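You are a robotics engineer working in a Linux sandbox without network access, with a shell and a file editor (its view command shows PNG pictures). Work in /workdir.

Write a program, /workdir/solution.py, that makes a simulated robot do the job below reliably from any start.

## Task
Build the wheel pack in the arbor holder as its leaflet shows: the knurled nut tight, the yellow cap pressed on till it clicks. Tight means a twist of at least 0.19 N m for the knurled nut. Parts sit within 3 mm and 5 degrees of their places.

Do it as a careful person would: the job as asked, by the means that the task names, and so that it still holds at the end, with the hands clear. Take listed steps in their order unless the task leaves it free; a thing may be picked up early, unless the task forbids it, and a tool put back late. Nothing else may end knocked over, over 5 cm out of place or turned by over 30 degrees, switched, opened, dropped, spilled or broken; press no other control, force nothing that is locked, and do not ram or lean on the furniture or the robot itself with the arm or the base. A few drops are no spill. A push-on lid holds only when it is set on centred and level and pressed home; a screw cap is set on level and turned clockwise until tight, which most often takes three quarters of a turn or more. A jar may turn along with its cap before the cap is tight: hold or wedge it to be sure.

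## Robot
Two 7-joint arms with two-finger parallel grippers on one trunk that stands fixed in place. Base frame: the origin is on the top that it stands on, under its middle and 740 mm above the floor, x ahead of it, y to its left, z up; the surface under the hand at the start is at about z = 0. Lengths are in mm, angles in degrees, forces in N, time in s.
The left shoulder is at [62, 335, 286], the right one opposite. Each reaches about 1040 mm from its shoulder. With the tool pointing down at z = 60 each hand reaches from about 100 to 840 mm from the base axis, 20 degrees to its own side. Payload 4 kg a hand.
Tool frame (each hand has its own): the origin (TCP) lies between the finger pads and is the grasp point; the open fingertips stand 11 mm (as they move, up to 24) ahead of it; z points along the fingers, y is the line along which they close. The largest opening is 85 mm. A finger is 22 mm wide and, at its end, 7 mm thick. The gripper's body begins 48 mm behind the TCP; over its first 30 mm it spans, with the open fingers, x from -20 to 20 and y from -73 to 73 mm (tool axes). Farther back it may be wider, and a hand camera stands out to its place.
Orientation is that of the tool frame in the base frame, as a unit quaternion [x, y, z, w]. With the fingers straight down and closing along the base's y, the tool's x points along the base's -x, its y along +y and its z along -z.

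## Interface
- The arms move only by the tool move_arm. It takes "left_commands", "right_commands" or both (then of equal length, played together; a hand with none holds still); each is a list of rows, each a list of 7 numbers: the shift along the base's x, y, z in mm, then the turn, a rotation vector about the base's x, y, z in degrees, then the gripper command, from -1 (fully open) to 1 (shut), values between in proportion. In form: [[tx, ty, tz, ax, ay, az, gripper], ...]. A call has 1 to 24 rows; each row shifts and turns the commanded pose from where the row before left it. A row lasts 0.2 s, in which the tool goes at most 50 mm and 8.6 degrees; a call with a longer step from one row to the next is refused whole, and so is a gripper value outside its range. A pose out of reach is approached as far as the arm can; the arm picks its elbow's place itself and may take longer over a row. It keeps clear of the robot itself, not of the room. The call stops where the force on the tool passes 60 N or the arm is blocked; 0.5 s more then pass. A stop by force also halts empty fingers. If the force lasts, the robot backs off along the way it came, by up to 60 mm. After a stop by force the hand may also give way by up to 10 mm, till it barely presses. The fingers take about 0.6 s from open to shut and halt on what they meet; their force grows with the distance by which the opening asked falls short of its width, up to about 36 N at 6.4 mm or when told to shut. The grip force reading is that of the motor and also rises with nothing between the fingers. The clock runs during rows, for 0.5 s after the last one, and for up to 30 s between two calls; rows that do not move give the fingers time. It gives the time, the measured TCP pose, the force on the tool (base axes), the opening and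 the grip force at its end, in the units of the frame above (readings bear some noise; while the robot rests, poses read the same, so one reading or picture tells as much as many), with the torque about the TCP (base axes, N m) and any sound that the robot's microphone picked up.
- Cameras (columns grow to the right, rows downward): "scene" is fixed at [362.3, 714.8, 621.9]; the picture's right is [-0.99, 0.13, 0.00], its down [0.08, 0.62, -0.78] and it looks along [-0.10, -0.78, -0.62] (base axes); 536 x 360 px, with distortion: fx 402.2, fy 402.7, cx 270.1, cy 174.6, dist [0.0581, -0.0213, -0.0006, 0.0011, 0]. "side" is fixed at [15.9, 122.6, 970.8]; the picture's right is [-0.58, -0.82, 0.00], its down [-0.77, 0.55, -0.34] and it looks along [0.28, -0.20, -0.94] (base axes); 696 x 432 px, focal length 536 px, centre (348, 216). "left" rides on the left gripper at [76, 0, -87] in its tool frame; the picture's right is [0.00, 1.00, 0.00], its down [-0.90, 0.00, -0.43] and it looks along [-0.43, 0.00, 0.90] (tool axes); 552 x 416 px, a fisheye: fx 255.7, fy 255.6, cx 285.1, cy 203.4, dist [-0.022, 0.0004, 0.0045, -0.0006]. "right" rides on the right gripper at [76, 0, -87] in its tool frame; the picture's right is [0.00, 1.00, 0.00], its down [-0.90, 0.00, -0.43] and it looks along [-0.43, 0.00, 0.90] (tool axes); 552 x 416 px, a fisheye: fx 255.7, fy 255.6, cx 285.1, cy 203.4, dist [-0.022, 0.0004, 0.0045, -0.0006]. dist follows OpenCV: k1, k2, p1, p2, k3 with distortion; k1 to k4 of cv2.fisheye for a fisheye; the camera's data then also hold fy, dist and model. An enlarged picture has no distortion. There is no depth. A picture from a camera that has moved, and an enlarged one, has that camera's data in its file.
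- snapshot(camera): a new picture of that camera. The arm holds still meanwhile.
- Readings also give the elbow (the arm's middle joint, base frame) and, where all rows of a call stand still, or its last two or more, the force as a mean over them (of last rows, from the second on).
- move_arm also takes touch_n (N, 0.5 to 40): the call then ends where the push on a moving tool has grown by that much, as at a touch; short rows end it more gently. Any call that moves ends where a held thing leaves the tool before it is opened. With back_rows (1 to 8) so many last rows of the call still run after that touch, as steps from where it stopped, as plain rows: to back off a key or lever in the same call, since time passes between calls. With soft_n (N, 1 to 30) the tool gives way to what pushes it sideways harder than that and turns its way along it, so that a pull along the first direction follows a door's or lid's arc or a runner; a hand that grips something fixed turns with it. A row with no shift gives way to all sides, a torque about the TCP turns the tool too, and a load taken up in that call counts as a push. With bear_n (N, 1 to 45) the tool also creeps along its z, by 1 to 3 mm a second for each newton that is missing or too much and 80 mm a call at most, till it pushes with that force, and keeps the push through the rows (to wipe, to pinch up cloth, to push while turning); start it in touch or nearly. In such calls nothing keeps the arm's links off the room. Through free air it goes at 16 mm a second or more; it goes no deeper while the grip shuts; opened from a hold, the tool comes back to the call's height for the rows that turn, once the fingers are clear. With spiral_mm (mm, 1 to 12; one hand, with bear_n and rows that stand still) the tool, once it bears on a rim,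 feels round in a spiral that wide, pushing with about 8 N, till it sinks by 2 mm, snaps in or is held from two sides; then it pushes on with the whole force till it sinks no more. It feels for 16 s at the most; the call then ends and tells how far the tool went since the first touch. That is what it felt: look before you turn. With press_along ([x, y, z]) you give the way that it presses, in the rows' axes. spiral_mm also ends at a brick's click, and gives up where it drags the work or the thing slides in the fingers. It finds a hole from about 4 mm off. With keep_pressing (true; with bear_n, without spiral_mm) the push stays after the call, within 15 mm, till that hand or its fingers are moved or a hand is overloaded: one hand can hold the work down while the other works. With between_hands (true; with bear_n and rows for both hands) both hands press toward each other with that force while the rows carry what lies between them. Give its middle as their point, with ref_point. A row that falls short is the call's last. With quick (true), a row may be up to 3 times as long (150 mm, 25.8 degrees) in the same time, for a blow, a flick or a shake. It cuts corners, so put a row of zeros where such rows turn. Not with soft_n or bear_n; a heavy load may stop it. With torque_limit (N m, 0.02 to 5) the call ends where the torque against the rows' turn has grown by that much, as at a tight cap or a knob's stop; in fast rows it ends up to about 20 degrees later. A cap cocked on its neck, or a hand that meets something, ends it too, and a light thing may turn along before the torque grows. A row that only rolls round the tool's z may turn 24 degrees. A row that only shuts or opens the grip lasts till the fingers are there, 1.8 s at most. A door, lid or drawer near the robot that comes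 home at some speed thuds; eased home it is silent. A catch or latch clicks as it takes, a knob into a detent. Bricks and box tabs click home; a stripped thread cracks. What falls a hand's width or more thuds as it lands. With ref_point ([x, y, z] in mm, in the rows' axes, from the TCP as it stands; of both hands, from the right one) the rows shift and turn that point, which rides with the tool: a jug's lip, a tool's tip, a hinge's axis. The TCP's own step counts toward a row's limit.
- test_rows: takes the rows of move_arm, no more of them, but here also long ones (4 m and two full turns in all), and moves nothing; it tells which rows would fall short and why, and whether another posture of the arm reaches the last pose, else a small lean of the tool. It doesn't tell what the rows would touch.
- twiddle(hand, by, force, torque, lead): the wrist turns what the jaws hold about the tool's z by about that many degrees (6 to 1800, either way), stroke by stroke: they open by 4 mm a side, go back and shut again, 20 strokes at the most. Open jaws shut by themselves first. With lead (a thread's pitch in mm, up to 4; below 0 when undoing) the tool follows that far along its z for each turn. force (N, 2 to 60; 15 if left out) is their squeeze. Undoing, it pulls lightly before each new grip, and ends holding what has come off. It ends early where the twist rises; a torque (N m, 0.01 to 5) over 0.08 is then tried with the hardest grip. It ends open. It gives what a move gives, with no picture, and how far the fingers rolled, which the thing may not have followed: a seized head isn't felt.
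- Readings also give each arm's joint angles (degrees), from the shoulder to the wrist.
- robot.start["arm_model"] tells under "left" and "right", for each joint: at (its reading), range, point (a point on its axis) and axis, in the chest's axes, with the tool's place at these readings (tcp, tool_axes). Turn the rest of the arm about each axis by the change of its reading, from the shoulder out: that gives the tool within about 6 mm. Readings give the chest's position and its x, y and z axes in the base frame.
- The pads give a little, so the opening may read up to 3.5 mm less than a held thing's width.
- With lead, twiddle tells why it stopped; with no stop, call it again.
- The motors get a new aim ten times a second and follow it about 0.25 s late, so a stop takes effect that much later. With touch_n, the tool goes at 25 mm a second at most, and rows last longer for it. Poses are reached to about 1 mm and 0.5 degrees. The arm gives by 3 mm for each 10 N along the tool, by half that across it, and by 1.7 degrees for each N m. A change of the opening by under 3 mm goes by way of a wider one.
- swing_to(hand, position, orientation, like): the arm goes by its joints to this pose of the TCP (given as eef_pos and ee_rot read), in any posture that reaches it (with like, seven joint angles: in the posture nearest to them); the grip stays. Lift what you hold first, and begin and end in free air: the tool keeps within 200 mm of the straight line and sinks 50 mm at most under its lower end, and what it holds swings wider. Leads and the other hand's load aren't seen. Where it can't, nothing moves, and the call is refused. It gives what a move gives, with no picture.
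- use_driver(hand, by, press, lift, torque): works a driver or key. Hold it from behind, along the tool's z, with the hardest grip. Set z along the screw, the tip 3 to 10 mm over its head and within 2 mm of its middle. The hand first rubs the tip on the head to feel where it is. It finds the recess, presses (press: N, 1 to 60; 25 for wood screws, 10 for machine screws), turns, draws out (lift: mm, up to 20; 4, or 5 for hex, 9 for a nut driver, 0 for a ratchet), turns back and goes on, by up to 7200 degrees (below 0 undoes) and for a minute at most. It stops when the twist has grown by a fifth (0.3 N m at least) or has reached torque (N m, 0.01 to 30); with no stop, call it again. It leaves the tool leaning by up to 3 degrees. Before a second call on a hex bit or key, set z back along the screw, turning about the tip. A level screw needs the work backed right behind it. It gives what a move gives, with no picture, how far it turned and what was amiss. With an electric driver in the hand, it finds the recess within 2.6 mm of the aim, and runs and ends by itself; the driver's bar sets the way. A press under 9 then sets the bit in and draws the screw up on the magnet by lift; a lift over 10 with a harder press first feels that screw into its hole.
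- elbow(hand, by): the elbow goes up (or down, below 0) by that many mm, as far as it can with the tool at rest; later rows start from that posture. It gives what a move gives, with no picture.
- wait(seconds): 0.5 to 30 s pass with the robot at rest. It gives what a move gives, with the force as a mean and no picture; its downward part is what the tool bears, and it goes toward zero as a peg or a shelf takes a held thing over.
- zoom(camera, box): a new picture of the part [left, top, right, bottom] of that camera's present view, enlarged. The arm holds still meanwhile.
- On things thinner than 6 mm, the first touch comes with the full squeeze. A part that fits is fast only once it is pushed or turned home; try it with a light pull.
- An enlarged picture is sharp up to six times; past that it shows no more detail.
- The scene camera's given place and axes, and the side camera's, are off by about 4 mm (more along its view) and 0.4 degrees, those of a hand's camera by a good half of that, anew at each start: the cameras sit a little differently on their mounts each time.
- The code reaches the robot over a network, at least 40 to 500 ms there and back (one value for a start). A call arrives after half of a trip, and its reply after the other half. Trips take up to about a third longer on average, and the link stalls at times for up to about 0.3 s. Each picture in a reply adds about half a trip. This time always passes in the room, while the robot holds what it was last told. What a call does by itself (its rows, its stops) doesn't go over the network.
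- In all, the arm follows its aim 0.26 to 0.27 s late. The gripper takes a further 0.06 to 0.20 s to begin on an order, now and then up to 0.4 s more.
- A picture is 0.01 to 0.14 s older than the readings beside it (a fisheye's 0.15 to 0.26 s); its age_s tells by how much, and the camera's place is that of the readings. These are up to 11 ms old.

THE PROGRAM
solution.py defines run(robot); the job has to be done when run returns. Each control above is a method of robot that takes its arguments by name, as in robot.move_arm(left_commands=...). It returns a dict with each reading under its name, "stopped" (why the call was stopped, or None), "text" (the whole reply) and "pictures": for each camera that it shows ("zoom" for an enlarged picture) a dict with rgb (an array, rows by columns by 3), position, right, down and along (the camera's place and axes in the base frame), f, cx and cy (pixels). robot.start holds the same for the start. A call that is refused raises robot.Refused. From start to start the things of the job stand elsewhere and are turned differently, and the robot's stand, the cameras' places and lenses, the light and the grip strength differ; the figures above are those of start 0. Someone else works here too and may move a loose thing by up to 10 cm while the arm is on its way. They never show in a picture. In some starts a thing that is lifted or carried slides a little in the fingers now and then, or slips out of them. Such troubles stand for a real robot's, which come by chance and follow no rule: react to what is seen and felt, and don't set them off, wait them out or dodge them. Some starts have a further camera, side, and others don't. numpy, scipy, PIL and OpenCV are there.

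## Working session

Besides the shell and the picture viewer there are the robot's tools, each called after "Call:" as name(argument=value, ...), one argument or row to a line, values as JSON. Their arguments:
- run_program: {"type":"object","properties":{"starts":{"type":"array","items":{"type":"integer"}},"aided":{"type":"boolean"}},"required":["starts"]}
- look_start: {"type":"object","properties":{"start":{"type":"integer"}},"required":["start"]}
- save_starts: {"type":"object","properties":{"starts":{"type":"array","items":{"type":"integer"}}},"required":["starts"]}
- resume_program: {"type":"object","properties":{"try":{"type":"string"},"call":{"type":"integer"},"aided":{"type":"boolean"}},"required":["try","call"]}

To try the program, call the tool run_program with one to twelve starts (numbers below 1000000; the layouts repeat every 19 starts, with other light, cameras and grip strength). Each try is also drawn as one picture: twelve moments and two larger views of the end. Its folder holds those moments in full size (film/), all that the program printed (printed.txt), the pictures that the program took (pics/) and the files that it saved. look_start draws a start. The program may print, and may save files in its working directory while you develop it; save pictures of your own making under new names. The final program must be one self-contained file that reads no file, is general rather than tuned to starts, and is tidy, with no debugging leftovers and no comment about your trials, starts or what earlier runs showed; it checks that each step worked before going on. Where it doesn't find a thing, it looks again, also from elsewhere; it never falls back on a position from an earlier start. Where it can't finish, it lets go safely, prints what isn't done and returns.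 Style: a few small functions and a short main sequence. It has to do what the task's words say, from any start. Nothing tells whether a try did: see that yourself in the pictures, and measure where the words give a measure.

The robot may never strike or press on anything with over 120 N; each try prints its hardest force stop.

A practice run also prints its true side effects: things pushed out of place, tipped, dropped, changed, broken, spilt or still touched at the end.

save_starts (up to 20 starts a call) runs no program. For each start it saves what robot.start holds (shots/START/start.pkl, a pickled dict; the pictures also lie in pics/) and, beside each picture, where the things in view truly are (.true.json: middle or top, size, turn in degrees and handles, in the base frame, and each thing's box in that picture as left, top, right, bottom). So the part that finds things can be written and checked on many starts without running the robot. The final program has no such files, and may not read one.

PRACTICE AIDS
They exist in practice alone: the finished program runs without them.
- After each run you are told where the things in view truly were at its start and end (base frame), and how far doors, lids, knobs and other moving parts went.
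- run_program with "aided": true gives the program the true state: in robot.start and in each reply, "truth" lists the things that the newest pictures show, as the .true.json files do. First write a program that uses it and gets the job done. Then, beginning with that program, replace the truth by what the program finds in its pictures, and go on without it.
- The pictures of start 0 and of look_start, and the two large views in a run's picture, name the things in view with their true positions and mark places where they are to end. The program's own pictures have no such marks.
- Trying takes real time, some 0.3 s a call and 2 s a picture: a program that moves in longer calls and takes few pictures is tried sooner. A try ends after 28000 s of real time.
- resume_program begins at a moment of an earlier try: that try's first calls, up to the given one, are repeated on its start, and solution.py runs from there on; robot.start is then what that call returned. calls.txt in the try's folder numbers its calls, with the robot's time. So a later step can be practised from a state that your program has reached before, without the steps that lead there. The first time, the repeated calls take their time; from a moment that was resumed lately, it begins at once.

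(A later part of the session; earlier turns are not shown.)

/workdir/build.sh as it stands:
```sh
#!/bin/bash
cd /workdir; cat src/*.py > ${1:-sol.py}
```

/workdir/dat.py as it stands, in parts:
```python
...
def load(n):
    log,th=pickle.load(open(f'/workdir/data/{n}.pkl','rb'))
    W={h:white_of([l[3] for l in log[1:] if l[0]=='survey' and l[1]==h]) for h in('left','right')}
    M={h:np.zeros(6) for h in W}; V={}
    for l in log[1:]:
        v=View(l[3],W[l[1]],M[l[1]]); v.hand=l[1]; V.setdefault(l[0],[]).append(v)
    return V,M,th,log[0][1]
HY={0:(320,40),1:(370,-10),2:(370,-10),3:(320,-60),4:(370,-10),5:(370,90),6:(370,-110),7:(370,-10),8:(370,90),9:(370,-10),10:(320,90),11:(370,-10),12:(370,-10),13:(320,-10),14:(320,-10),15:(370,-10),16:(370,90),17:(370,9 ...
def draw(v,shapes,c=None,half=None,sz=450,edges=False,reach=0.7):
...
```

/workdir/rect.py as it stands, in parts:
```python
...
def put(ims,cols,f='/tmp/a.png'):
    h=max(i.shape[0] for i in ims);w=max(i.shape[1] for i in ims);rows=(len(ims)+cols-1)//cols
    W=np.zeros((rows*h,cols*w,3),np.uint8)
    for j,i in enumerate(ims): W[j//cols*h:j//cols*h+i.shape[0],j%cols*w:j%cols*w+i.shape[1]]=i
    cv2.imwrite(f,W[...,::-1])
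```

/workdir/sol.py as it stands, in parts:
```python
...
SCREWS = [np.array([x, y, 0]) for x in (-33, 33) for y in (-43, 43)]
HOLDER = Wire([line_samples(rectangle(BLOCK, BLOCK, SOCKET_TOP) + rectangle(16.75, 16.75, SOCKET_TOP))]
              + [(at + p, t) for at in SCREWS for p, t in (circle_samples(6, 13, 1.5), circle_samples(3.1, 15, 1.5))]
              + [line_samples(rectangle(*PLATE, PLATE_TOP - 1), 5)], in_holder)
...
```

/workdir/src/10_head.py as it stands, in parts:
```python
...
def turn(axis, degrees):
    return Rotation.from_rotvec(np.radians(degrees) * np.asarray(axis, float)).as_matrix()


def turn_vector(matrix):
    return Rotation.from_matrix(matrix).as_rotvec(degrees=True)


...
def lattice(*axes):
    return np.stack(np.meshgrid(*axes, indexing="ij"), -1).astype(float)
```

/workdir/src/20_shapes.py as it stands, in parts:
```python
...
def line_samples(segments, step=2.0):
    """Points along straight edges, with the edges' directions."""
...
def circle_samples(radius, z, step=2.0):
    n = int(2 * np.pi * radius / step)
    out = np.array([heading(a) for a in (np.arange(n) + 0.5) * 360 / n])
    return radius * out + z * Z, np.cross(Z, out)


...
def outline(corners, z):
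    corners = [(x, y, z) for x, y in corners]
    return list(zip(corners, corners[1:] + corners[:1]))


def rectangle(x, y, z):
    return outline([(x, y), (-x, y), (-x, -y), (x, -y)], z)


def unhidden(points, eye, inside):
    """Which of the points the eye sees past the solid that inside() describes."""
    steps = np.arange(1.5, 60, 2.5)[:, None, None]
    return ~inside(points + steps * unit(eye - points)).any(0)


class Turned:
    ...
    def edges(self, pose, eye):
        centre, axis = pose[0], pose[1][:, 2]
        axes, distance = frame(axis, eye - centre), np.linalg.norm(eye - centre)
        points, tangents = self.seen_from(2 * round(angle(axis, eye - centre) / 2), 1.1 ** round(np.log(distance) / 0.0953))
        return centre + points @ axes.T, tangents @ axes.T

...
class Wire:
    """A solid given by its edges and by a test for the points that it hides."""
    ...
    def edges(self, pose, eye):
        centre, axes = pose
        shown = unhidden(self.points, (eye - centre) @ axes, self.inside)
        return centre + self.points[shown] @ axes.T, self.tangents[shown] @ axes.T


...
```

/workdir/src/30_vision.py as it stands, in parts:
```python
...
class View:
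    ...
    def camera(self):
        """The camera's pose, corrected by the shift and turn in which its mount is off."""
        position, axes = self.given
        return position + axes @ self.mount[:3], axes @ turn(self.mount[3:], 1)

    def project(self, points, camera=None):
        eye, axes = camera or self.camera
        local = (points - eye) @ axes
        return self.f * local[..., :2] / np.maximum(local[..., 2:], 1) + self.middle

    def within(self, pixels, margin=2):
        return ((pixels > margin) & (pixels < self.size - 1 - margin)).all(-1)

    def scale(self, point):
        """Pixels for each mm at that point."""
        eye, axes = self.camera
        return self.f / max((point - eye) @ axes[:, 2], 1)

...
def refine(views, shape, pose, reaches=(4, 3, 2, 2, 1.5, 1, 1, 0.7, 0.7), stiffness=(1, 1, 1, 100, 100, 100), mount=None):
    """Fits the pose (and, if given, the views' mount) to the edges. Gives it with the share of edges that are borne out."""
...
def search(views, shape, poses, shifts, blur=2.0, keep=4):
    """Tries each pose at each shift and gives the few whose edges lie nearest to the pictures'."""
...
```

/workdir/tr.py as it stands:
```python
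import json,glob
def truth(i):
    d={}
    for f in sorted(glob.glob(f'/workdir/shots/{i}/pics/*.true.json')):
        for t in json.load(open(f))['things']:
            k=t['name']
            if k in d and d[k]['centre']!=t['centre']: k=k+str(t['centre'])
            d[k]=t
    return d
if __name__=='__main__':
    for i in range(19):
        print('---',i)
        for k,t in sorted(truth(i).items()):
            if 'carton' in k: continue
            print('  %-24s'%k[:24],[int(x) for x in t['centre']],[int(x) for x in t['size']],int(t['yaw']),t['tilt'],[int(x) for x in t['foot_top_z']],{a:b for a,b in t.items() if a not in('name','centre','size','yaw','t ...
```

```bash
cd /workdir; cat rect.py; python3 tr.py | head -60; ls runs | head -50; ls start0/pics
```

```text
from lib0 import *
import json
def load(f):
    c={k:(np.array(v) if isinstance(v,list) else v) for k,v in json.load(open(f+'.json')).items()}
    c['rgb']=cv2.imread(f+'.png')[...,::-1].copy(); return c
def rect(c,o,e1,e2,h,v,res,step=10,gamma=0.7):
    H,V=np.meshgrid(np.arange(*h,res),np.arange(*v,res))
    P=np.array(o)+H[...,None]*np.array(e1)+V[...,None]*np.array(e2)
    u=project(c,P).astype(np.float32); im=cv2.remap(c['rgb'],u[...,0],u[...,1],cv2.INTER_CUBIC)
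    im=(255*(im/255.)**gamma).astype(np.uint8)
    for x in range(int(np.ceil(h[0]/step))*step,int(h[1]),step):
        k=int(round((x-h[0])/res)); im[::5,k]=(255,0,0); cv2.putText(im,str(x),(k+1,10),0,0.35,(255,255,0))
    for x in range(int(np.ceil(v[0]/step))*step,int(v[1]),step):
        k=int(round((x-v[0])/res)); im[k,::5]=(255,0,0); cv2.putText(im,str(x),(0,k-1),0,0.35,(255,255,0))
    return im
def put(ims,cols,f='/tmp/a.png'):
    h=max(i.shape[0] for i in ims);w=max(i.shape[1] for i in ims);rows=(len(ims)+cols-1)//cols
    W=np.zeros((rows*h,cols*w,3),np.uint8)
    for j,i in enumerate(ims): W[j//cols*h:j//cols*h+i.shape[0],j%cols*w:j%cols*w+i.shape[1]]=i
    cv2.imwrite(f,W[...,::-1])
--- 0
  black spacer             [166, 47, 12] [32, 32, 24] 24 0 [0, 24] 
  blue spacer              [214, 163, 15] [32, 32, 15] -7 33 [-3, 32] 
  brass bush               [148, 200, 14] [32, 32, 28] 144 0 [0, 28] 
  cup grinding wheel       [364, -177, 38] [75, 75, 28] -93 0 [24, 52] 
  knurled nut              [417, 78, 8] [34, 34, 16] -128 0 [0, 16] 
  narrow grinding wheel    [287, -109, 28] [50, 50, 8] -93 0 [24, 32] 
  red spacer               [244, 339, 16] [32, 32, 18] -75 30 [-2, 33] 
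  spacer board             [336, 245, 13] [160, 250, 26] -92 0 [0, 26] 
  thread cap               [225, -254, 9] [19, 19, 18] -115 0 [0, 18] 
  wheel arbor              [287, 215, 23] [48, 48, 184] 0 91 [-12, 58] 
  wheel board              [285, -144, 15] [160, 250, 29] -93 0 [0, 29] 
  wheel pack leaflet       [579, 40, 133] [420, 193, 265] -90 0 [0, 265] 
  wide grinding wheel      [204, -175, 30] [60, 60, 12] -93 0 [24, 36] 
--- 1
  black spacer             [201, 160, 12] [32, 32, 24] -104 0 [0, 24] 
  blue spacer              [250, 56, 8] [32, 32, 15] 150 0 [0, 15] 
  brass bush               [442, -47, 14] [32, 32, 28] 118 0 [0, 28] 
  cup grinding wheel       [312, -222, 38] [75, 75, 28] -108 0 [24, 52] 
  knurled nut              [477, 9, 8] [34, 34, 16] -91 0 [0, 16] 
  long hose                [440, 365, 51] [22, 21, 78] -90 0 [12, 90] 
  medium hose              [380, 365, 42] [22, 21, 60] -90 0 [12, 73] 
  narrow grinding wheel    [255, -135, 28] [50, 50, 8] -108 0 [24, 32] 
  red spacer               [488, 88, 21] [32, 32, 18] -127 0 [12, 30] 
  spacer board             [365, 155, 13] [160, 250, 26] -90 0 [0, 26] 
  thread cap               [139, -95, 21] [19, 19, 18] -133 0 [12, 30] 
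  wheel arbor              [397, 258, 92] [48, 48, 184] 50 0 [0, 184] 
  wheel pack leaflet       [626, -21, 133] [420, 193, 265] -90 0 [0, 265] 
  wide grinding wheel      [158, -177, 30] [60, 60, 12] -108 0 [24, 36] 
--- 2
  black spacer             [458, 72, 12] [32, 32, 24] 2 0 [0, 24] 
  blue spacer              [204, 28, 8] [32, 32, 15] 46 0 [0, 15] 
  brass bush               [454, -24, 14] [32, 32, 28] -48 0 [0, 28] 
  cup grinding wheel       [452, -241, 38] [75, 75, 28] -68 0 [24, 52] 
  knurled nut              [212, 225, 20] [34, 34, 16] 81 0 [12, 28] 
  narrow grinding wheel    [353, -210, 28] [50, 50, 8] -68 0 [24, 32] 
  red spacer               [242, 113, 21] [32, 32, 18] -25 0 [12, 30] 
  spacer board             [279, 190, 13] [160, 250, 26] -78 0 [0, 26] 
  thread cap               [364, -116, 9] [19, 19, 18] 173 180 [0, 18] 
  wheel arbor              [309, 239, 104] [48, 48, 184] -69 0 [12, 196] 
  wheel board              [366, -243, 15] [160, 250, 29] -68 0 [0, 29] 
  wheel pack leaflet       [629, -10, 133] [420, 193, 265] -90 0 [0, 265] 
  wide grinding wheel      [305, -305, 30] [60, 60, 12] -68 0 [24, 36] 
--- 3
  black spacer             [147, -89, 12] [32, 32, 24] 129 0 [0, 24] 
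  blue spacer              [249, -43, 8] [32, 32, 15] -95 0 [0, 15] 
  brass bush               [327, 255, 15] [32, 32, 28] -1 90 [-4, 35] 
  cup grinding wheel       [356, -263, 38] [75, 75, 28] -91 0 [24, 52] 
  knurled nut              [173, 54, 8] [34, 34, 16] -174 0 [0, 16] 
  narrow grinding wheel    [277, -197, 28] [50, 50, 8] -91 0 [24, 32] 
  red spacer               [147, 157, 9] [32, 32, 18] 54 0 [0, 18] 
  spacer board             [324, 141, 13] [160, 250, 26] -93 0 [0, 26] 
  thread cap               [348, -361, 9] [19, 19, 18] 21 0 [0, 18] 
  wheel arbor              [254, 137, 104] [48, 48, 184] -62 0 [12, 196] 
  wheel board              [277, -232, 15] [160, 250, 29] -91 0 [0, 29] 
  wheel pack leaflet       [572, -65, 133] [420, 193, 265] -88 0 [0, 265] 
  wide grinding wheel      [196, -266, 30] [60, 60, 12] -91 0 [24, 36] 
--- 4
  black spacer             [496, -26, 12] [32, 32, 24] -61 0 [0, 24] 
  blue spacer              [427, -56, 8] [32, 32, 15] -167 0 [0, 15] 
002_start0
003_start0
004_start0
005_start6
006_start6
007_start6
008_start20
008_start24
009_start19
009_start21
009_start22
009_start23
009_start25
009_start26
009_start27
009_start28
009_start29
010_start30
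010_start31
010_start32
010_start33
010_start34
010_start35
010_start36
010_start37
000_left.json
000_left.png
000_right.json
000_right.png
000_scene.json
000_scene.png
000_side.json
000_side.pngTraceback (most recent call last):
  File "/workdir/tr.py", line 15, in <module>
    print('  %-24s'%k[:24],[int(x) for x in t['centre']],[int(x) for x in t['size']],int(t['yaw']),t['tilt'],[int(x) for x in t['foot_top_z']],{a:b for a,b in t.items() if a not in('name','centre','size','yaw','tilt','foot_top_z','box')} or '')
    ~~~~~^^^^^^^^^^^^^^^^^^^^^^^^^^^^^^^^^^^^^^^^^^^^^^^^^^^^^^^^^^^^^^^^^^^^^^^^^^^^^^^^^^^^^^^^^^^^^^^^^^^^^^^^^^^^^^^^^^^^^^^^^^^^^^^^^^^^^^^^^^^^^^^^^^^^^^^^^^^^^^^^^^^^^^^^^^^^^^^^^^^^^^^^^^^^^^^^^^^^^^^^^^^^^^^^^^^^^^^^^^^^^^^^^^^^^^^^^^^
BrokenPipeError: [Errno 32] Broken pipe
```

View /workdir/start0/pics/000_scene.png

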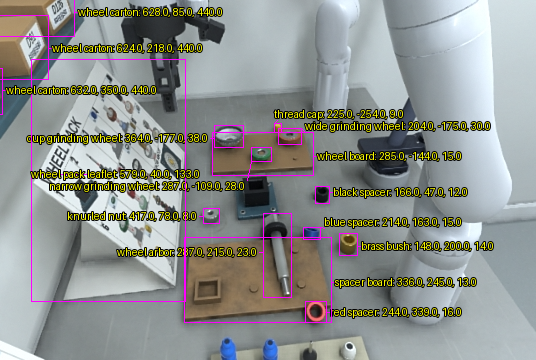

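View /workdir/start0/pics/000_side.png

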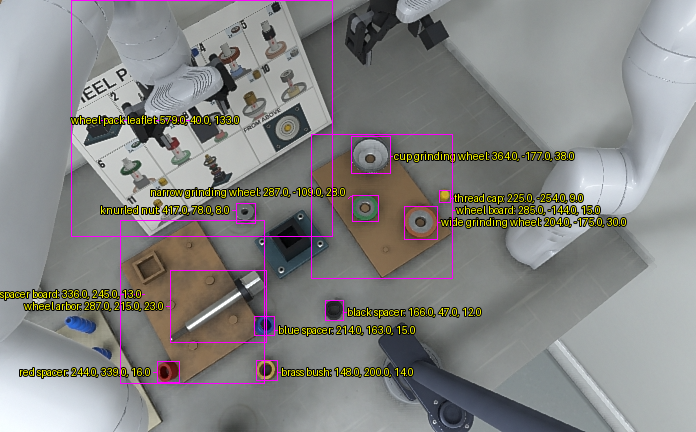

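```bash
cd /workdir; ./build.sh; cat > t1.py <<'E'
from dat import *
import time,sys
n=int(sys.argv[1])
V,M,th,st=load(n);t=time.time()
H=np.array([*HY[n%19],0.]);out=[]
for v in V['holder']:
    sh=lattice(np.arange(-10,10.1,.5),np.arange(-10,10.1,.5),[0]).reshape(-1,3)
    c=search([v],HOLDER,[(H,np.eye(3))],sh,blur=.7)[0]
    p,s=refine([v],HOLDER,c,reaches=(1.5,1,.7,.7,.5),stiffness=(.1,.1,1e3,1e9,1e9,100))
    print(v.hand,(p[0]-H).round(2),turn_vector(p[1]).round(2),round(s,2),round(time.time()-t,1))
    out.append(draw(v,[(HOLDER,p)],sz=552))
put(out,3)
E
python3 t1.py 19; python3 t1.py 21;  python3 t1.py 22
```

```text
left [-0.95  3.52  0.01] [ 0.    0.   -0.07] 0.58 0.1
left [-8.1   3.99 -0.  ] [ 0.   -0.    0.01] 0.65 0.2
left [-6.3  -2.67  0.  ] [ 0.  -0.  -0.1] 0.57 0.3
right [-7.26  4.68  0.01] [0.   0.   0.28] 0.39 0.4
right [-7.31  0.78  0.01] [ 0.   -0.    0.11] 0.45 0.5
right [-2.2  -0.91  0.01] [-0.    0.    0.04] 0.4 0.5
left [-4.09  2.14  0.01] [ 0.   -0.    0.14] 0.58 0.1
left [-4.45  0.64  0.02] [0.   0.   0.16] 0.65 0.2
left [-3.89  0.25  0.01] [ 0.   -0.    0.14] 0.53 0.2
right [-4.05  0.08 -0.  ] [-0.   -0.    0.03] 0.6 0.3
right [-4.75  1.39 -0.  ] [0.   0.   0.04] 0.73 0.4
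right [-5.84 -0.09 -0.  ] [0.   0.   0.08] 0.65 0.5
left [-2.07  0.5   0.01] [0.   0.   0.04] 0.41 0.1
left [-4.68 -0.52  0.01] [-0.   0.   0.1] 0.44 0.1
left [-6.44 -2.3   0.01] [-0.   -0.   -0.07] 0.4 0.2
right [-4.25  2.31  0.01] [0.   0.   0.06] 0.42 0.3
right [-6.17  2.76  0.01] [0.   0.   0.16] 0.42 0.4
right [-5.08 -1.46  0.01] [ 0.   -0.    0.19] 0.44 0.5
```

View /tmp/a.png

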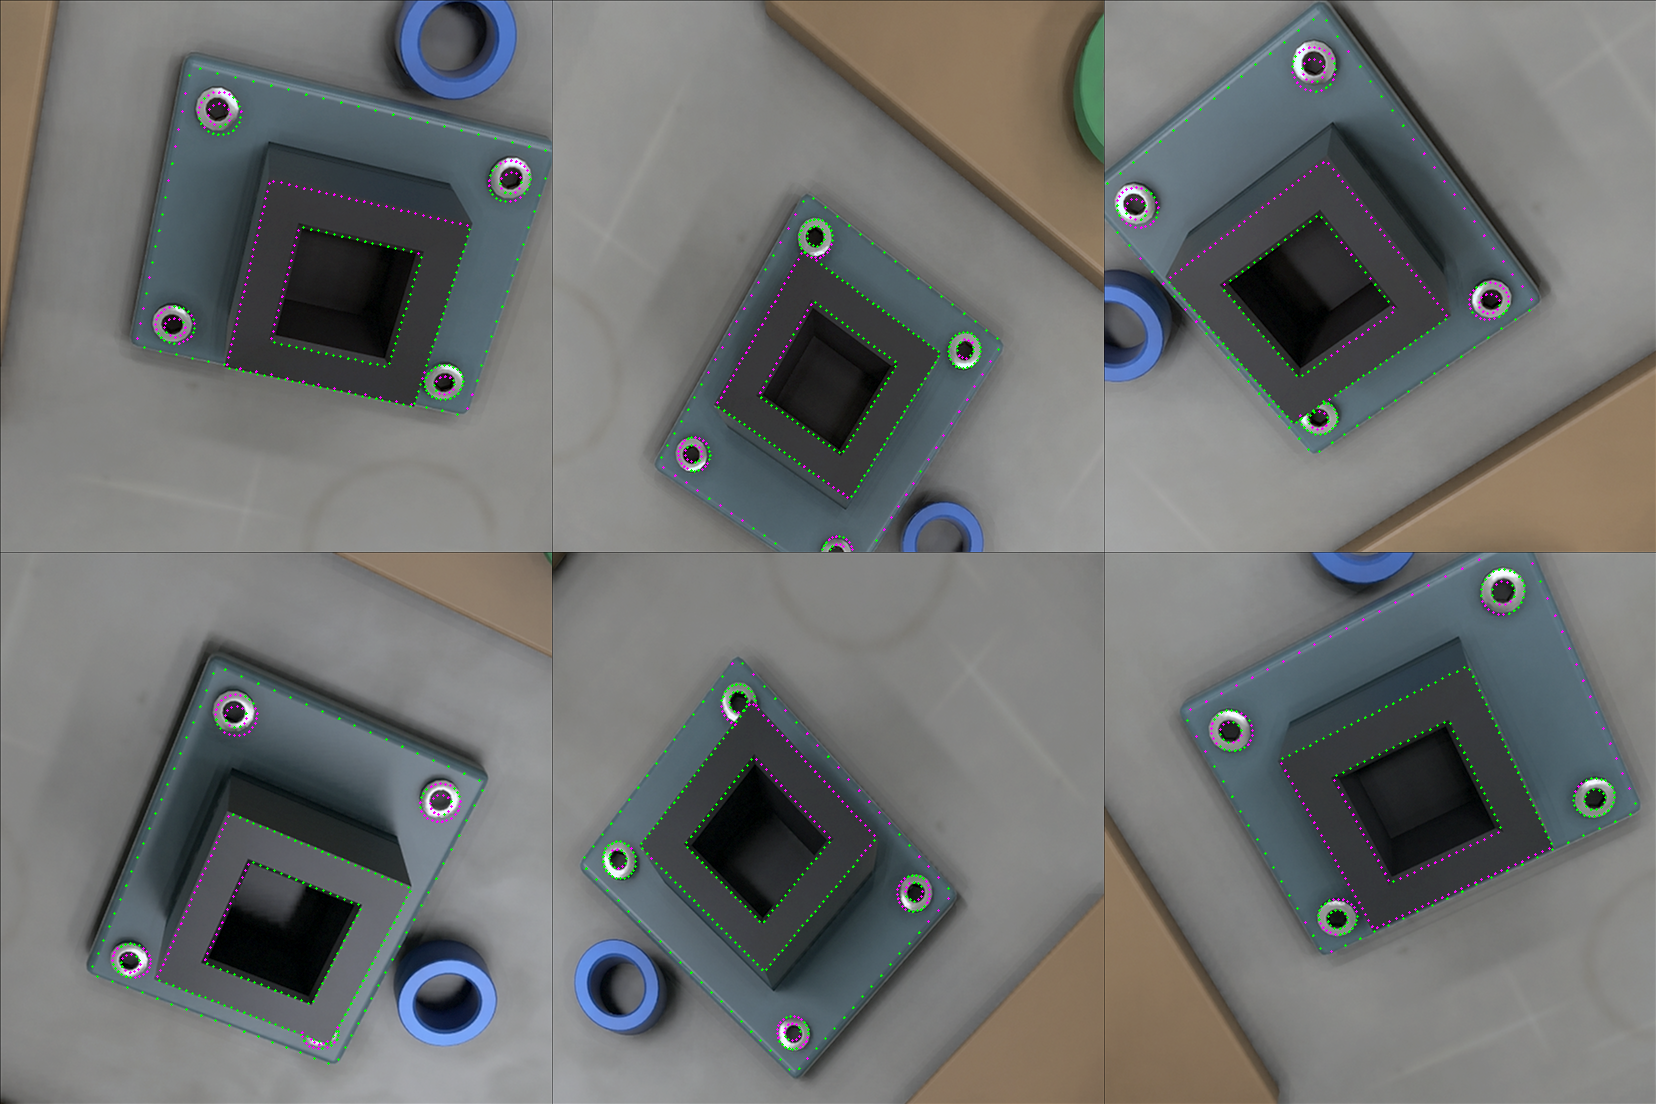

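```bash
cd /workdir; cat > t2.py <<'E'
from dat import *
import time,sys
n=int(sys.argv[1])
V,M,th,st=load(n)
H=np.array([*HY[n%19],0.]);out=[]
for v in V['holder']:
    im=(255*(np.clip(v.rgb,0,255)/255.)**0.6).astype(np.uint8)
    e=np.round(v.edges[0]).astype(int).clip(0,551); im2=im.copy(); im2[e[:,1],e[:,0]]=(255,255,0)
    out.append(im2)
put(out,3)
E
python3 t2.py 21
```

```text
(no output)
```

View /tmp/a.png

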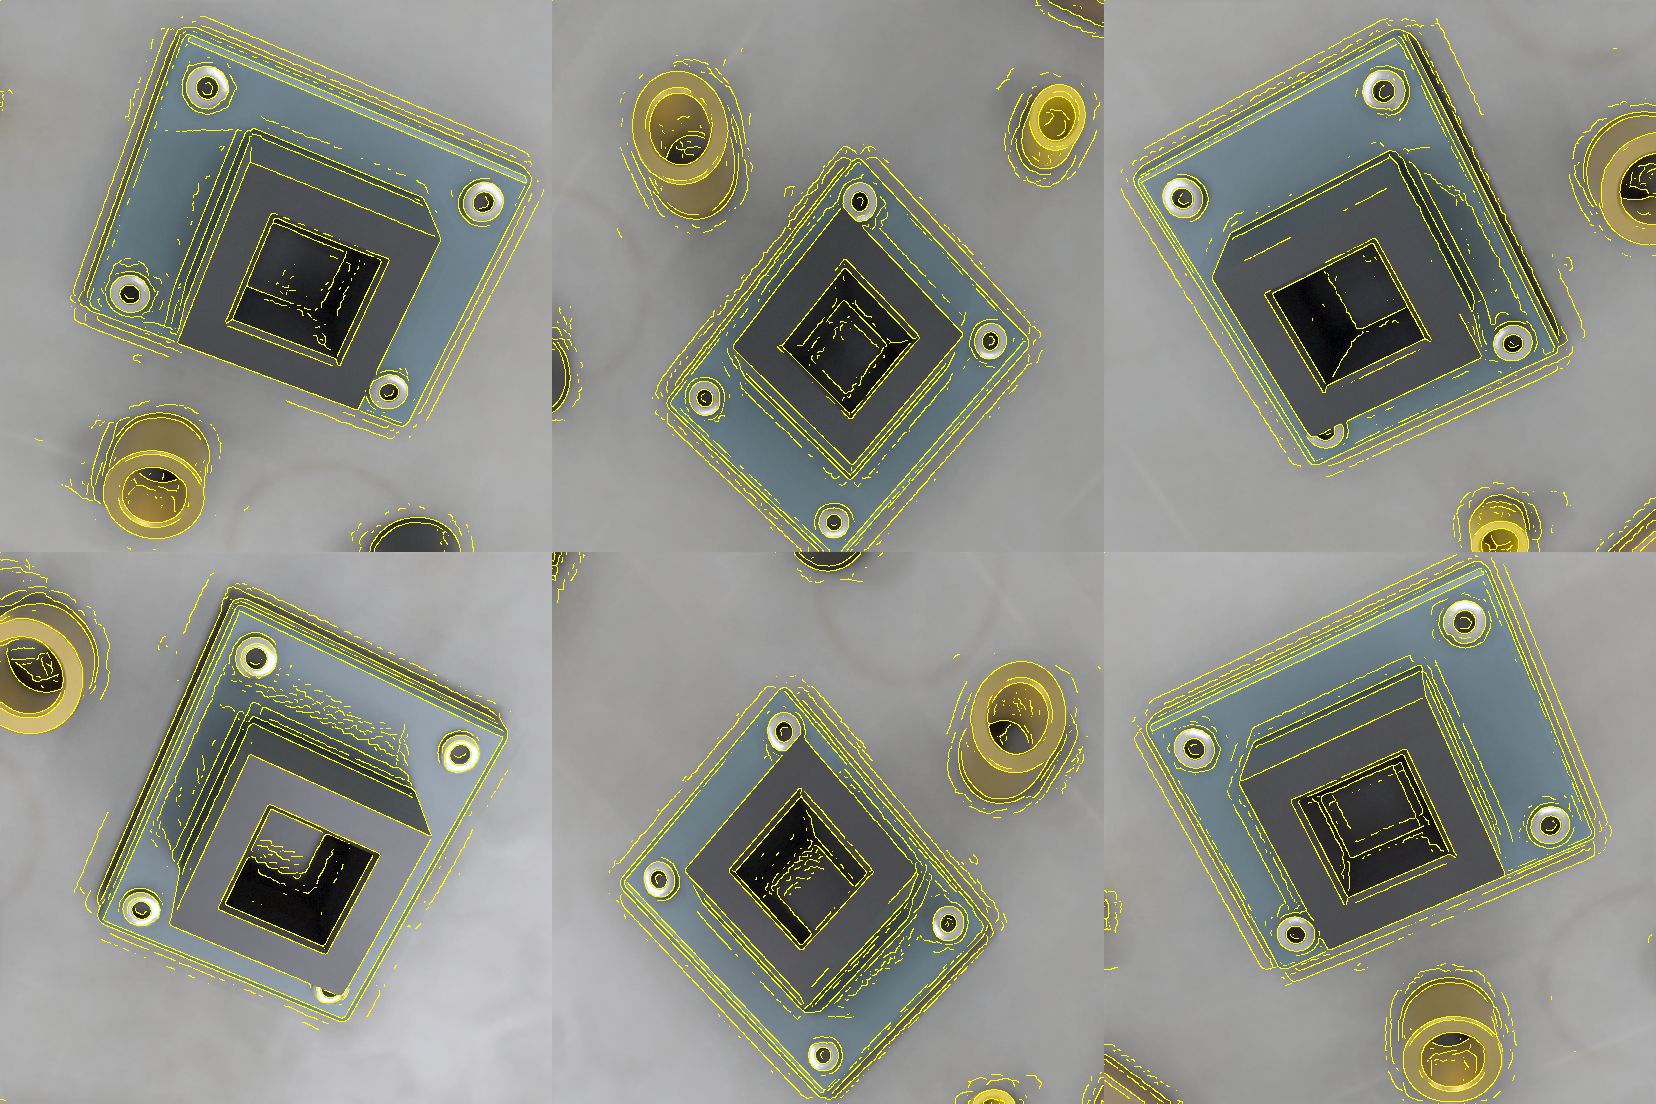

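```bash
cd /workdir; cat > t3.py <<'E'
from dat import *
import time,sys
from scipy.optimize import least_squares
names=['block','top','cham','sock','sockz','sx','sy','ro','zo','ri','zi']
d0=np.array([27,50,16.75,15.25,48.5,33,43,6,13,3.1,15.])
def pts(d):
    b,t,c,s,sz,sx,sy,ro,zo,ri,zi=d
    P=[];T=[];L=[]
    for k,(h,z) in enumerate(((b,t),(c,t),(s,sz))):
        p,tt=line_samples(rectangle(15,15,0),2); P.append(p*h/15+z*Z);T.append(tt);L+=[k]*len(p)
    for x in(-sx,sx):
        for y in(-sy,sy):
            for k,(r,z) in enumerate(((ro,zo),(ri,zi))):
                p,tt=circle_samples(4,0,1.5);P.append(p*r/4+[x,y,z]);T.append(tt);L+=[3+k]*len(p)
    return np.vstack(P),np.vstack(T),np.array(L)
def model(d):
    P,T,L=pts(d); return Wire([(P,T)],lambda p:(np.abs(p[...,:2]).max(-1)<d[0]-.4)&(p[...,2]<d[1]-.4)&(np.abs(p[...,:2]).max(-1)>d[2]))
def cam(given,m): return given[0]+given[1]@m[:3],given[1]@turn(m[3:],1)
def corr(v,d,pose,reach):
    P,T,L=pts(d);mo=model(d);eye=v.camera[0]
    ok=unhidden(P,(eye-pose[0])@pose[1],mo.inside)
    _,px,n,b=v.outline(mo,pose);idx=np.nonzero(ok)[0];w=v.within(px);idx,px,n,b=idx[w],px[w],n[w],b[w]
    f,ne,_=v.edges;c,r=np.round(px).astype(int).T;q=f[ne[b,r,c]]
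    g=np.linalg.norm(q-px,axis=1)<reach*v.scale(pose[0])+.5
    return idx[g],q[g],n[g]
d=d0.copy();D=[]
for n in (19,21,22,23,25,26,27,29):
    V,M,th,st=load(n);H=np.array([*HY[n%19],0.]);vs=V['holder'];del V
    ps=[]
    for v in vs:
        sh=lattice(np.arange(-12,12.1,.5),np.arange(-12,12.1,.5),[0]).reshape(-1,3)
        c=search([v],model(d),[(H,np.eye(3))],sh,blur=.7)[0]
        ps.append(refine([v],model(d),c,reaches=(1.5,1,.7,.7),stiffness=(.1,.1,1e3,1e9,1e9,100))[0])
    D.append(dict(n=n,vs=vs,M=M,ps=ps,x=np.r_[H,0,np.zeros(12)]))
def res(x,d,e,C):
    P=pts(d)[0]@turn(Z,x[3]).T+x[:3];o=[]
    for v,(i,q,n) in zip(e['vs'],C):
        m=x[4:10] if v.hand=='left' else x[10:16]
        o.append(((v.project(P[i],cam(v.given,m))-q)*n).sum(1)/2)
    return np.r_[np.concatenate(o),x[4:]/np.tile([2,2,2,.25,.25,.25],2)]
for it in range(7):
    N=np.eye(len(d))*1e-3;g=np.zeros(len(d))
    for e in D:
        x=e['x'];pose=(x[:3],turn(Z,x[3]))
        C=[corr(v,d,p if it==0 else pose,[1,1,.8,.6,.6,.5,.5][it]) for v,p in zip(e['vs'],e['ps'])]
        r=least_squares(res,x,args=(d,e,C),loss='soft_l1',f_scale=.5);e['x']=x=r.x
        e['M']['left'][:]=x[4:10];e['M']['right'][:]=x[10:]
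        r0=res(x,d,e,C);Jx=np.array([(res(x+1e-4*k,d,e,C)-r0)/1e-4 for k in np.eye(16)]).T;Jd=np.array([(res(x,d+1e-4*k,e,C)-r0)/1e-4 for k in np.eye(len(d))]).T
        Jd=Jd-Jx@np.linalg.lstsq(Jx,Jd,rcond=None)[0];N+=Jd.T@Jd;g+=Jd.T@r0
        if it==6: print(e['n'],x.round(2),len(r0),r0.std().round(3))
    d=d-np.linalg.solve(N,g);print(dict(zip(names,d.round(2).tolist())))
e=D[2];put([draw(v,[(model(d),(e['x'][:3],turn(Z,e['x'][3])))],sz=552,reach=.5) for v in e['vs']],3)
E
python3 -c "
import numpy as np; np.set_printoptions(suppress=True,linewidth=200); exec(open('t3.py').read())"
```

```text
{'block': 27.0, 'top': 50.63, 'cham': 16.77, 'sock': 15.41, 'sockz': 48.78, 'sx': 32.97, 'sy': 42.95, 'ro': 5.86, 'zo': 13.21, 'ri': 3.05, 'zi': 13.89}
{'block': 27.01, 'top': 50.85, 'cham': 16.78, 'sock': 15.45, 'sockz': 48.87, 'sx': 33.04, 'sy': 43.03, 'ro': 5.85, 'zo': 13.17, 'ri': 3.04, 'zi': 13.61}
{'block': 26.99, 'top': 50.92, 'cham': 16.81, 'sock': 15.45, 'sockz': 48.96, 'sx': 33.07, 'sy': 43.05, 'ro': 5.86, 'zo': 13.12, 'ri': 3.03, 'zi': 13.5}
{'block': 26.98, 'top': 50.85, 'cham': 16.82, 'sock': 15.42, 'sockz': 48.97, 'sx': 33.04, 'sy': 43.03, 'ro': 5.85, 'zo': 13.16, 'ri': 3.04, 'zi': 13.52}
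{'block': 26.98, 'top': 50.76, 'cham': 16.82, 'sock': 15.4, 'sockz': 48.98, 'sx': 33.03, 'sy': 43.02, 'ro': 5.85, 'zo': 13.21, 'ri': 3.04, 'zi': 13.55}
{'block': 26.98, 'top': 50.71, 'cham': 16.83, 'sock': 15.39, 'sockz': 49.02, 'sx': 33.02, 'sy': 43.01, 'ro': 5.85, 'zo': 13.23, 'ri': 3.04, 'zi': 13.54}
19 [314.76  40.75   2.11  -0.27  -1.16  -2.21  -3.65   0.18  -0.02   0.46   1.23  -1.82   0.95   0.07  -0.06   0.2 ] 1551 0.349
21 [365.64  -9.4   -1.46  -0.07  -0.07  -0.98   2.72   0.07  -0.24   0.41   0.66   0.1   -0.29  -0.1    0.1   -0.04] 1472 0.283
22 [315.52 -60.35   1.4   -0.24  -0.92  -0.64   2.08   0.15   0.16   0.14   1.86   0.06   1.55   0.02  -0.15   0.58] 1604 0.225
23 [364.71 -10.74   1.74   0.12  -0.11  -1.35  -3.75   0.14   0.13  -0.26   0.8   -0.71  -1.55   0.32  -0.49   0.09] 1482 0.328
25 [ 364.23 -110.35   -0.85    0.3     0.63    0.19   -0.11    0.05    0.16   -0.38    1.39   -1.27    2.53   -0.15    0.11   -0.22] 1552 0.265
26 [364.15  -9.41   3.23   0.43  -1.17   0.93  -5.56  -0.03   0.12  -0.11   0.05  -0.44   1.87  -0.11  -0.06  -0.45] 1554 0.366
27 [365.34  88.45   6.48   0.19  -0.89   2.02  -7.28   0.17   0.01  -0.07   1.17  -1.96  -0.27  -0.21  -0.09  -0.07] 1340 0.343
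29 [314.11  89.77  -0.99   0.31   1.47  -0.03  -0.06   0.01  -0.03  -0.24   0.11   0.32   1.16   0.05   0.09  -0.48] 1480 0.264
{'block': 26.98, 'top': 50.71, 'cham': 16.84, 'sock': 15.38, 'sockz': 49.04, 'sx': 33.02, 'sy': 43.01, 'ro': 5.84, 'zo': 13.22, 'ri': 3.05, 'zi': 13.54}
```

View /tmp/a.png

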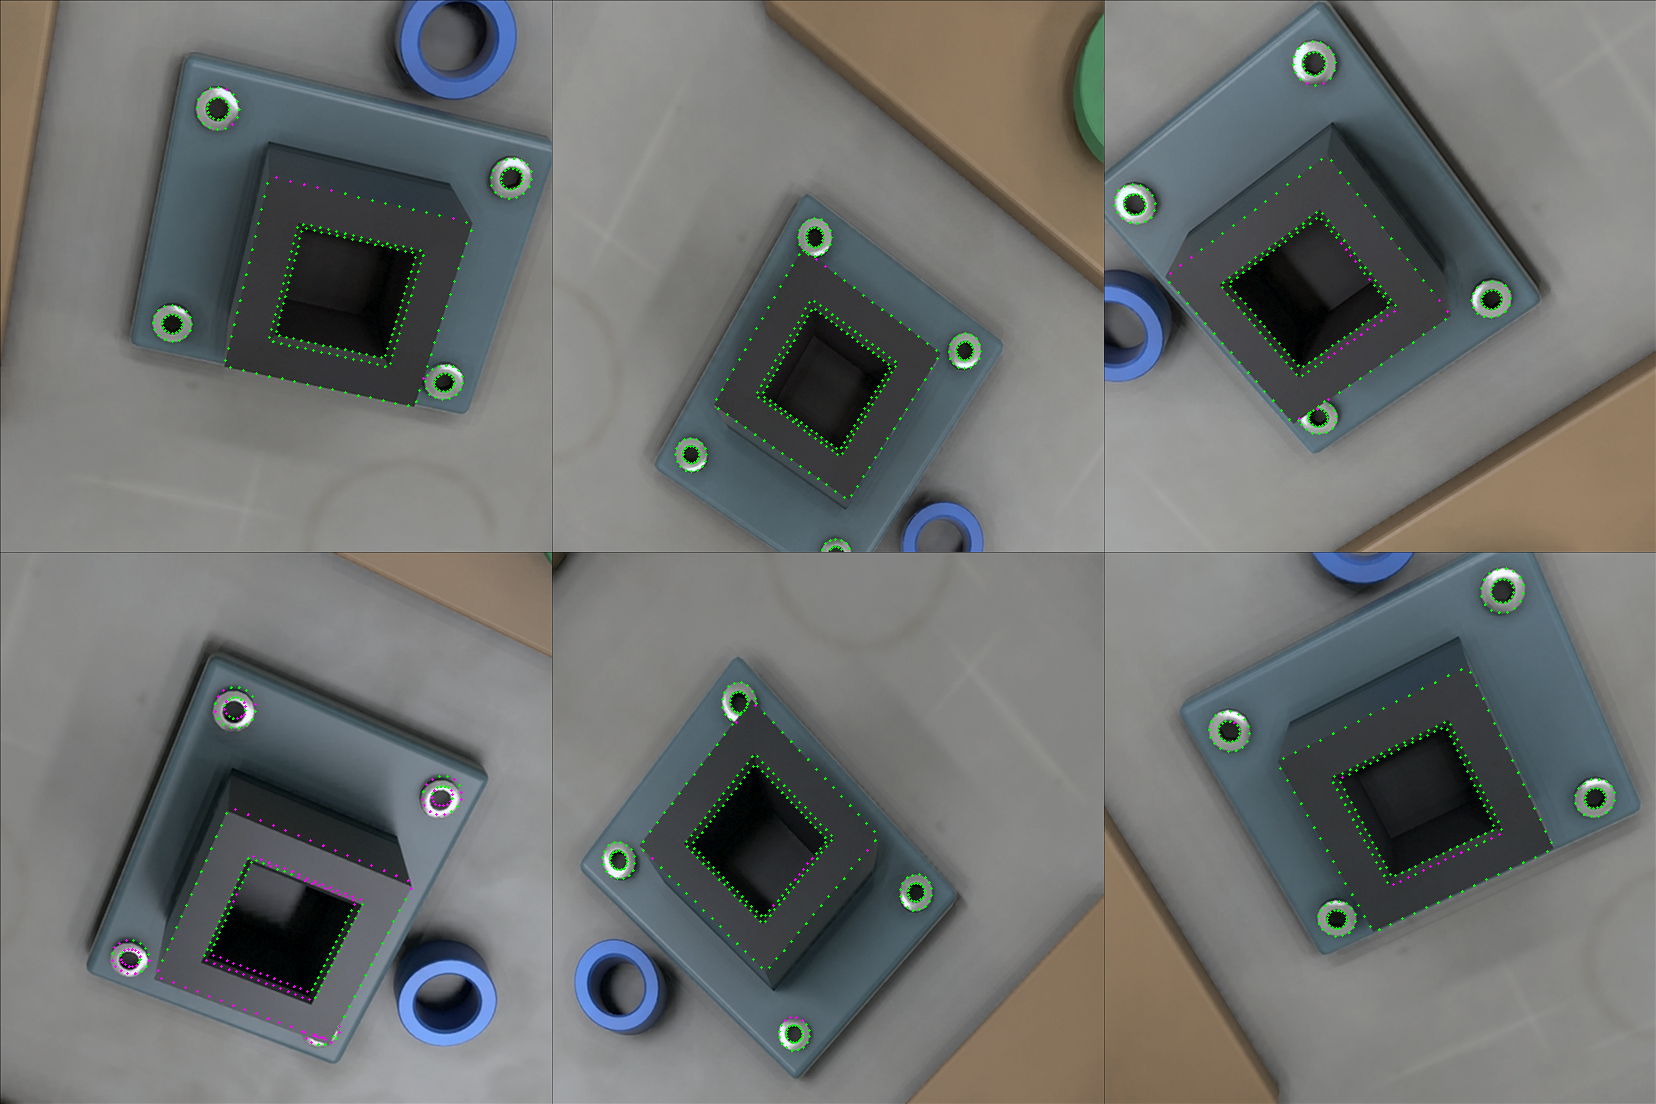

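```bash
cd /workdir; cat > t4.py <<'E'
from dat import *
import time,sys
from scipy.optimize import least_squares
np.set_printoptions(suppress=True,linewidth=200)
top=52
HO=Wire([line_samples(rectangle(27,27,top)+rectangle(16.85,16.85,top)+rectangle(15.35,15.35,top-1.5))]+[(at+p,t) for at in SCREWS for p,t in (circle_samples(5.85,14.5,1.5),circle_samples(3.05,14.9,1.5))],lambda p:(np.abs(p[...,:2]).max(-1)<26.6)&(p[...,2]<top-.4)&(np.abs(p[...,:2]).max(-1)>16.9))
def cam(given,m): return given[0]+given[1]@m[:3],given[1]@turn(m[3:],1)
K=np.array([[x,y,z] for x,y,z in[(33,43,15),(-33,43,15),(33,-43,15),(-33,-43,15),(20,20,52),(-20,20,52),(20,-20,52),(-20,-20,52)]],float)
allr=[]
for n in (19,21,22,23,25,26,27,28,29,30,31,32,33,34,35,36,37):
    V,M,th,st=load(n);H=np.array([*HY[n%19],0.]);vs=V['holder'];del V
    ps=[];sc=[]
    for v in vs:
        sh=lattice(np.arange(-14,12.1,.5),np.arange(-12,12.1,.5),[0]).reshape(-1,3)
        c=search([v],HO,[(H+[0,0,z],np.eye(3)) for z in(-6,-3,0,3,6)],sh,blur=.5)[0]
        p,s=refine([v],HO,c,reaches=(1,1,.7,.7,.5,.5),stiffness=(.01,.01,.01,1e4,1e4,100));ps.append(p);sc.append(s)
    U=[v.project(K@p[1].T+p[0]) for v,p in zip(vs,ps)]
    def res(x):
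        o=[(v.project(K@turn(Z,x[2]).T+[x[0],x[1],0],cam(v.given,x[3:9] if v.hand=='left' else x[9:]))-u).ravel()/v.scale(H)/.3 for v,u in zip(vs,U)]
        return np.r_[np.concatenate(o),x[3:]/np.tile([2,2,2,.25,.25,.25],2)]
    r=least_squares(res,np.r_[H[:2],np.zeros(13)]);e=r.fun[:96].reshape(6,8,2)*.3
    print(n,r.x.round(1),np.round(sc,2));print('     z',np.array([p[0][2] for p in ps]).round(1),'res',e.mean(1).round(1).tolist());allr.append(e.mean(1))
print(np.mean(allr,0).round(2),np.std(allr,0).round(2))
E
python3 t4.py
```

```text
19 [314.7  41.1   0.   -1.8  -4.   -4.3  -0.1   0.2   0.    1.4  -1.7   1.5   0.2  -0.1   0.1] [0.81 0.54 0.8  0.55 0.87 0.83]
     z [-1.4 -3.1 -1.4  0.6  2.1  3. ] res [[0.1, -0.5], [0.0, -0.1], [-0.2, 0.6], [-0.5, -0.2], [-0.0, 0.0], [0.5, 0.2]]
21 [365.4  -9.3  -0.1   0.5   0.5  -0.8   0.   -0.3   0.3   0.4   0.8  -3.1  -0.1   0.    0.1] [0.89 0.84 0.78 0.83 0.84 0.91]
     z [-0.2 -0.4 -0.3 -3.2 -2.2 -2.6] res [[-0.2, -0.5], [0.2, -0.1], [0.0, 0.6], [-0.5, 0.1], [-0.2, -0.1], [0.6, 0.0]]
22 [315.4 -60.2  -0.1  -0.7  -0.9   2.5   0.1   0.1   0.1   1.8   0.1   2.3   0.1  -0.1   0.4] [0.88 0.91 0.84 0.81 0.86 0.89]
     z [2.3 1.9 2.7 1.4 1.7 1.7] res [[0.3, -0.1], [-0.0, 0.2], [-0.3, -0.1], [0.1, -0.4], [0.1, -0.0], [-0.2, 0.4]]
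23 [365.  -10.7   0.2  -0.7  -2.3  -3.5   0.1   0.2  -0.3  -0.6  -2.5  -2.8  -0.   -0.1  -0.1] [0.88 0.86 0.41 0.8  0.87 0.9 ]
     z [-1.3 -2.3 -9.4 -2.6 -3.5 -2.3] res [[-0.1, 0.8], [-0.3, 0.1], [0.4, -0.9], [0.8, 0.3], [0.2, 0.2], [-1.0, -0.5]]
25 [ 364.  -109.9    0.3   -1.1   -0.7   -2.3   -0.2    0.3   -0.2    2.    -1.8   -1.4   -0.4    0.    -0.3] [0.9  0.65 0.83 0.78 0.57 0.9 ]
     z [-1.4 -1.  -1.1 -0.5 -0.1 -0.2] res [[-0.5, 0.0], [0.1, -0.2], [0.4, 0.2], [-0.0, 0.6], [-0.1, -0.0], [0.1, -0.5]]
26 [364.3  -9.8   0.3  -2.5  -0.6  -4.9  -0.2   0.3  -0.1  -0.7  -1.2   3.1  -0.3  -0.   -0.1] [0.86 0.62 0.8  0.82 0.84 0.9 ]
     z [-3.  -3.  -2.9  2.8  3.7  2.8] res [[-0.5, 0.3], [0.0, -0.3], [0.5, -0.0], [0.0, 0.7], [-0.0, 0.1], [-0.0, -0.7]]
27 [365.5  88.9   0.3  -2.4  -2.1  -2.1  -0.2   0.3  -0.2   1.2  -2.9   4.9  -0.1  -0.2   0. ] [0.72 0.51 0.66 0.82 0.7  0.76]
     z [-0.8 -1.3 -1.   3.9  3.9  3.9] res [[0.4, 0.6], [-0.2, -0.0], [-0.2, -0.6], [0.5, -0.2], [0.2, 0.2], [-0.6, -0.0]]
28 [364.8 -10.3   0.3  -1.1  -0.2  -3.    0.    0.2  -0.2  -0.6  -1.2   2.1  -0.2  -0.   -0.3] [0.88 0.83 0.79 0.81 0.82 0.88]
     z [-3.  -2.6 -2.6  1.5  1.4  1.3] res [[-0.2, 0.6], [-0.2, -0.1], [0.4, -0.5], [0.3, 0.4], [0.1, 0.2], [-0.5, -0.6]]
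29 [314.4  89.7   0.3   1.3   1.4  -3.3   0.1  -0.   -0.2   0.5   0.9  -0.8   0.1  -0.   -0.4] [0.75 0.78 0.76 0.83 0.83 0.76]
     z [-2.5 -2.8 -2.8 -0.4 -0.8 -0.5] res [[-0.4, 0.1], [-0.0, -0.1], [0.4, -0.0], [-0.0, 0.6], [0.0, -0.0], [-0.0, -0.5]]
30 [364.  -10.9   0.4  -0.4  -2.   -2.1  -0.    0.2  -0.5   0.7  -0.2  -1.4  -0.3  -0.   -0.5] [0.78 0.42 0.86 0.8  0.85 0.85]
     z [ 0.9 -0.2  1.1 -2.2 -0.5 -1.5] res [[-0.3, 0.2], [-0.1, -0.2], [0.5, 0.0], [0.1, 0.7], [0.1, 0.0], [-0.1, -0.7]]
31 [363.1 -10.1   0.1  -0.2  -0.9   0.6  -0.2  -0.   -0.   -1.4  -0.3  -0.7  -0.1   0.   -0.1] [0.9  0.43 0.76 0.38 0.8  0.9 ]
     z [ 2.5  3.3  2.8  0.1 -0.6 -0.8] res [[-0.3, -0.6], [0.1, -0.3], [0.3, 0.9], [-0.8, 0.5], [-0.1, 0.0], [0.8, -0.5]]
32 [315.   -9.6  -0.    2.1  -0.1   2.9   0.1   0.1  -0.    0.9   0.5  -1.6   0.1  -0.1  -0. ] [0.52 0.86 0.77 0.78 0.82 0.82]
     z [ 5.2  2.7  2.5 -2.2 -2.7 -2.9] res [[0.6, 0.5], [-0.1, -0.0], [-0.5, -0.4], [0.5, -0.4], [0.1, 0.1], [-0.6, 0.3]]
33 [314.9 -11.    0.2  -1.    2.9  -1.7  -0.3   0.1  -0.4   0.4   1.6  -1.4  -0.2   0.1  -0.3] [0.86 0.87 0.81 0.81 0.85 0.86]
     z [-2.9 -1.2 -3.  -3.2 -2.3 -3.2] res [[0.0, 0.4], [-0.1, -0.0], [0.0, -0.3], [0.3, 0.1], [0.0, 0.1], [-0.3, -0.2]]
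34 [364.2 -10.    0.2   0.    0.8  -6.2  -0.1  -0.1   0.1   0.4   0.3   2.9   0.   -0.   -0.1] [0.86 0.84 0.8  0.81 0.75 0.87]
     z [-5.3 -4.6 -5.2  2.5  2.4  2.4] res [[-0.5, 0.1], [0.1, -0.2], [0.5, 0.0], [-0.1, 0.6], [-0.1, 0.0], [0.1, -0.6]]
35 [364.3  89.5   0.4   0.1   1.7  -4.9  -0.1   0.1  -0.2  -1.1  -0.6   4.2  -0.    0.1  -0.4] [0.82 0.8  0.8  0.81 0.81 0.87]
     z [-4.3 -3.2 -4.8  3.5  3.9  3.5] res [[-0.5, 0.5], [0.0, -0.3], [0.5, -0.2], [0.2, 0.6], [-0.1, 0.2], [-0.2, -0.8]]
36 [364.6  90.4  -0.1  -2.9   2.    1.6   0.2  -0.3   0.2  -2.6  -0.5   0.5  -0.1   0.    0.2] [0.82 0.84 0.84 0.47 0.8  0.89]
     z [1.5 0.8 1.1 1.2 1.6 1.1] res [[-0.1, -0.7], [0.1, -0.0], [0.0, 0.7], [-0.6, 0.0], [-0.1, -0.1], [0.7, 0.0]]
37 [364.   -9.6   0.2   0.4   1.2  -3.2  -0.1   0.   -0.2   0.4   0.1   0.7  -0.2   0.1  -0.3] [0.86 0.82 0.8  0.8  0.84 0.87]
     z [-2.9 -2.1 -3.1  0.9  1.6  0.9] res [[-0.5, -0.2], [0.1, -0.2], [0.4, 0.3], [-0.3, 0.5], [-0.1, -0.0], [0.4, -0.4]]
[[-0.16  0.09]
 [-0.02 -0.1 ]
 [ 0.18  0.01]
 [ 0.01  0.25]
 [ 0.01  0.05]
 [-0.02 -0.3 ]] [[0.33 0.44]
 [0.12 0.13]
 [0.31 0.48]
 [0.42 0.36]
 [0.11 0.1 ]
 [0.5  0.37]]
```

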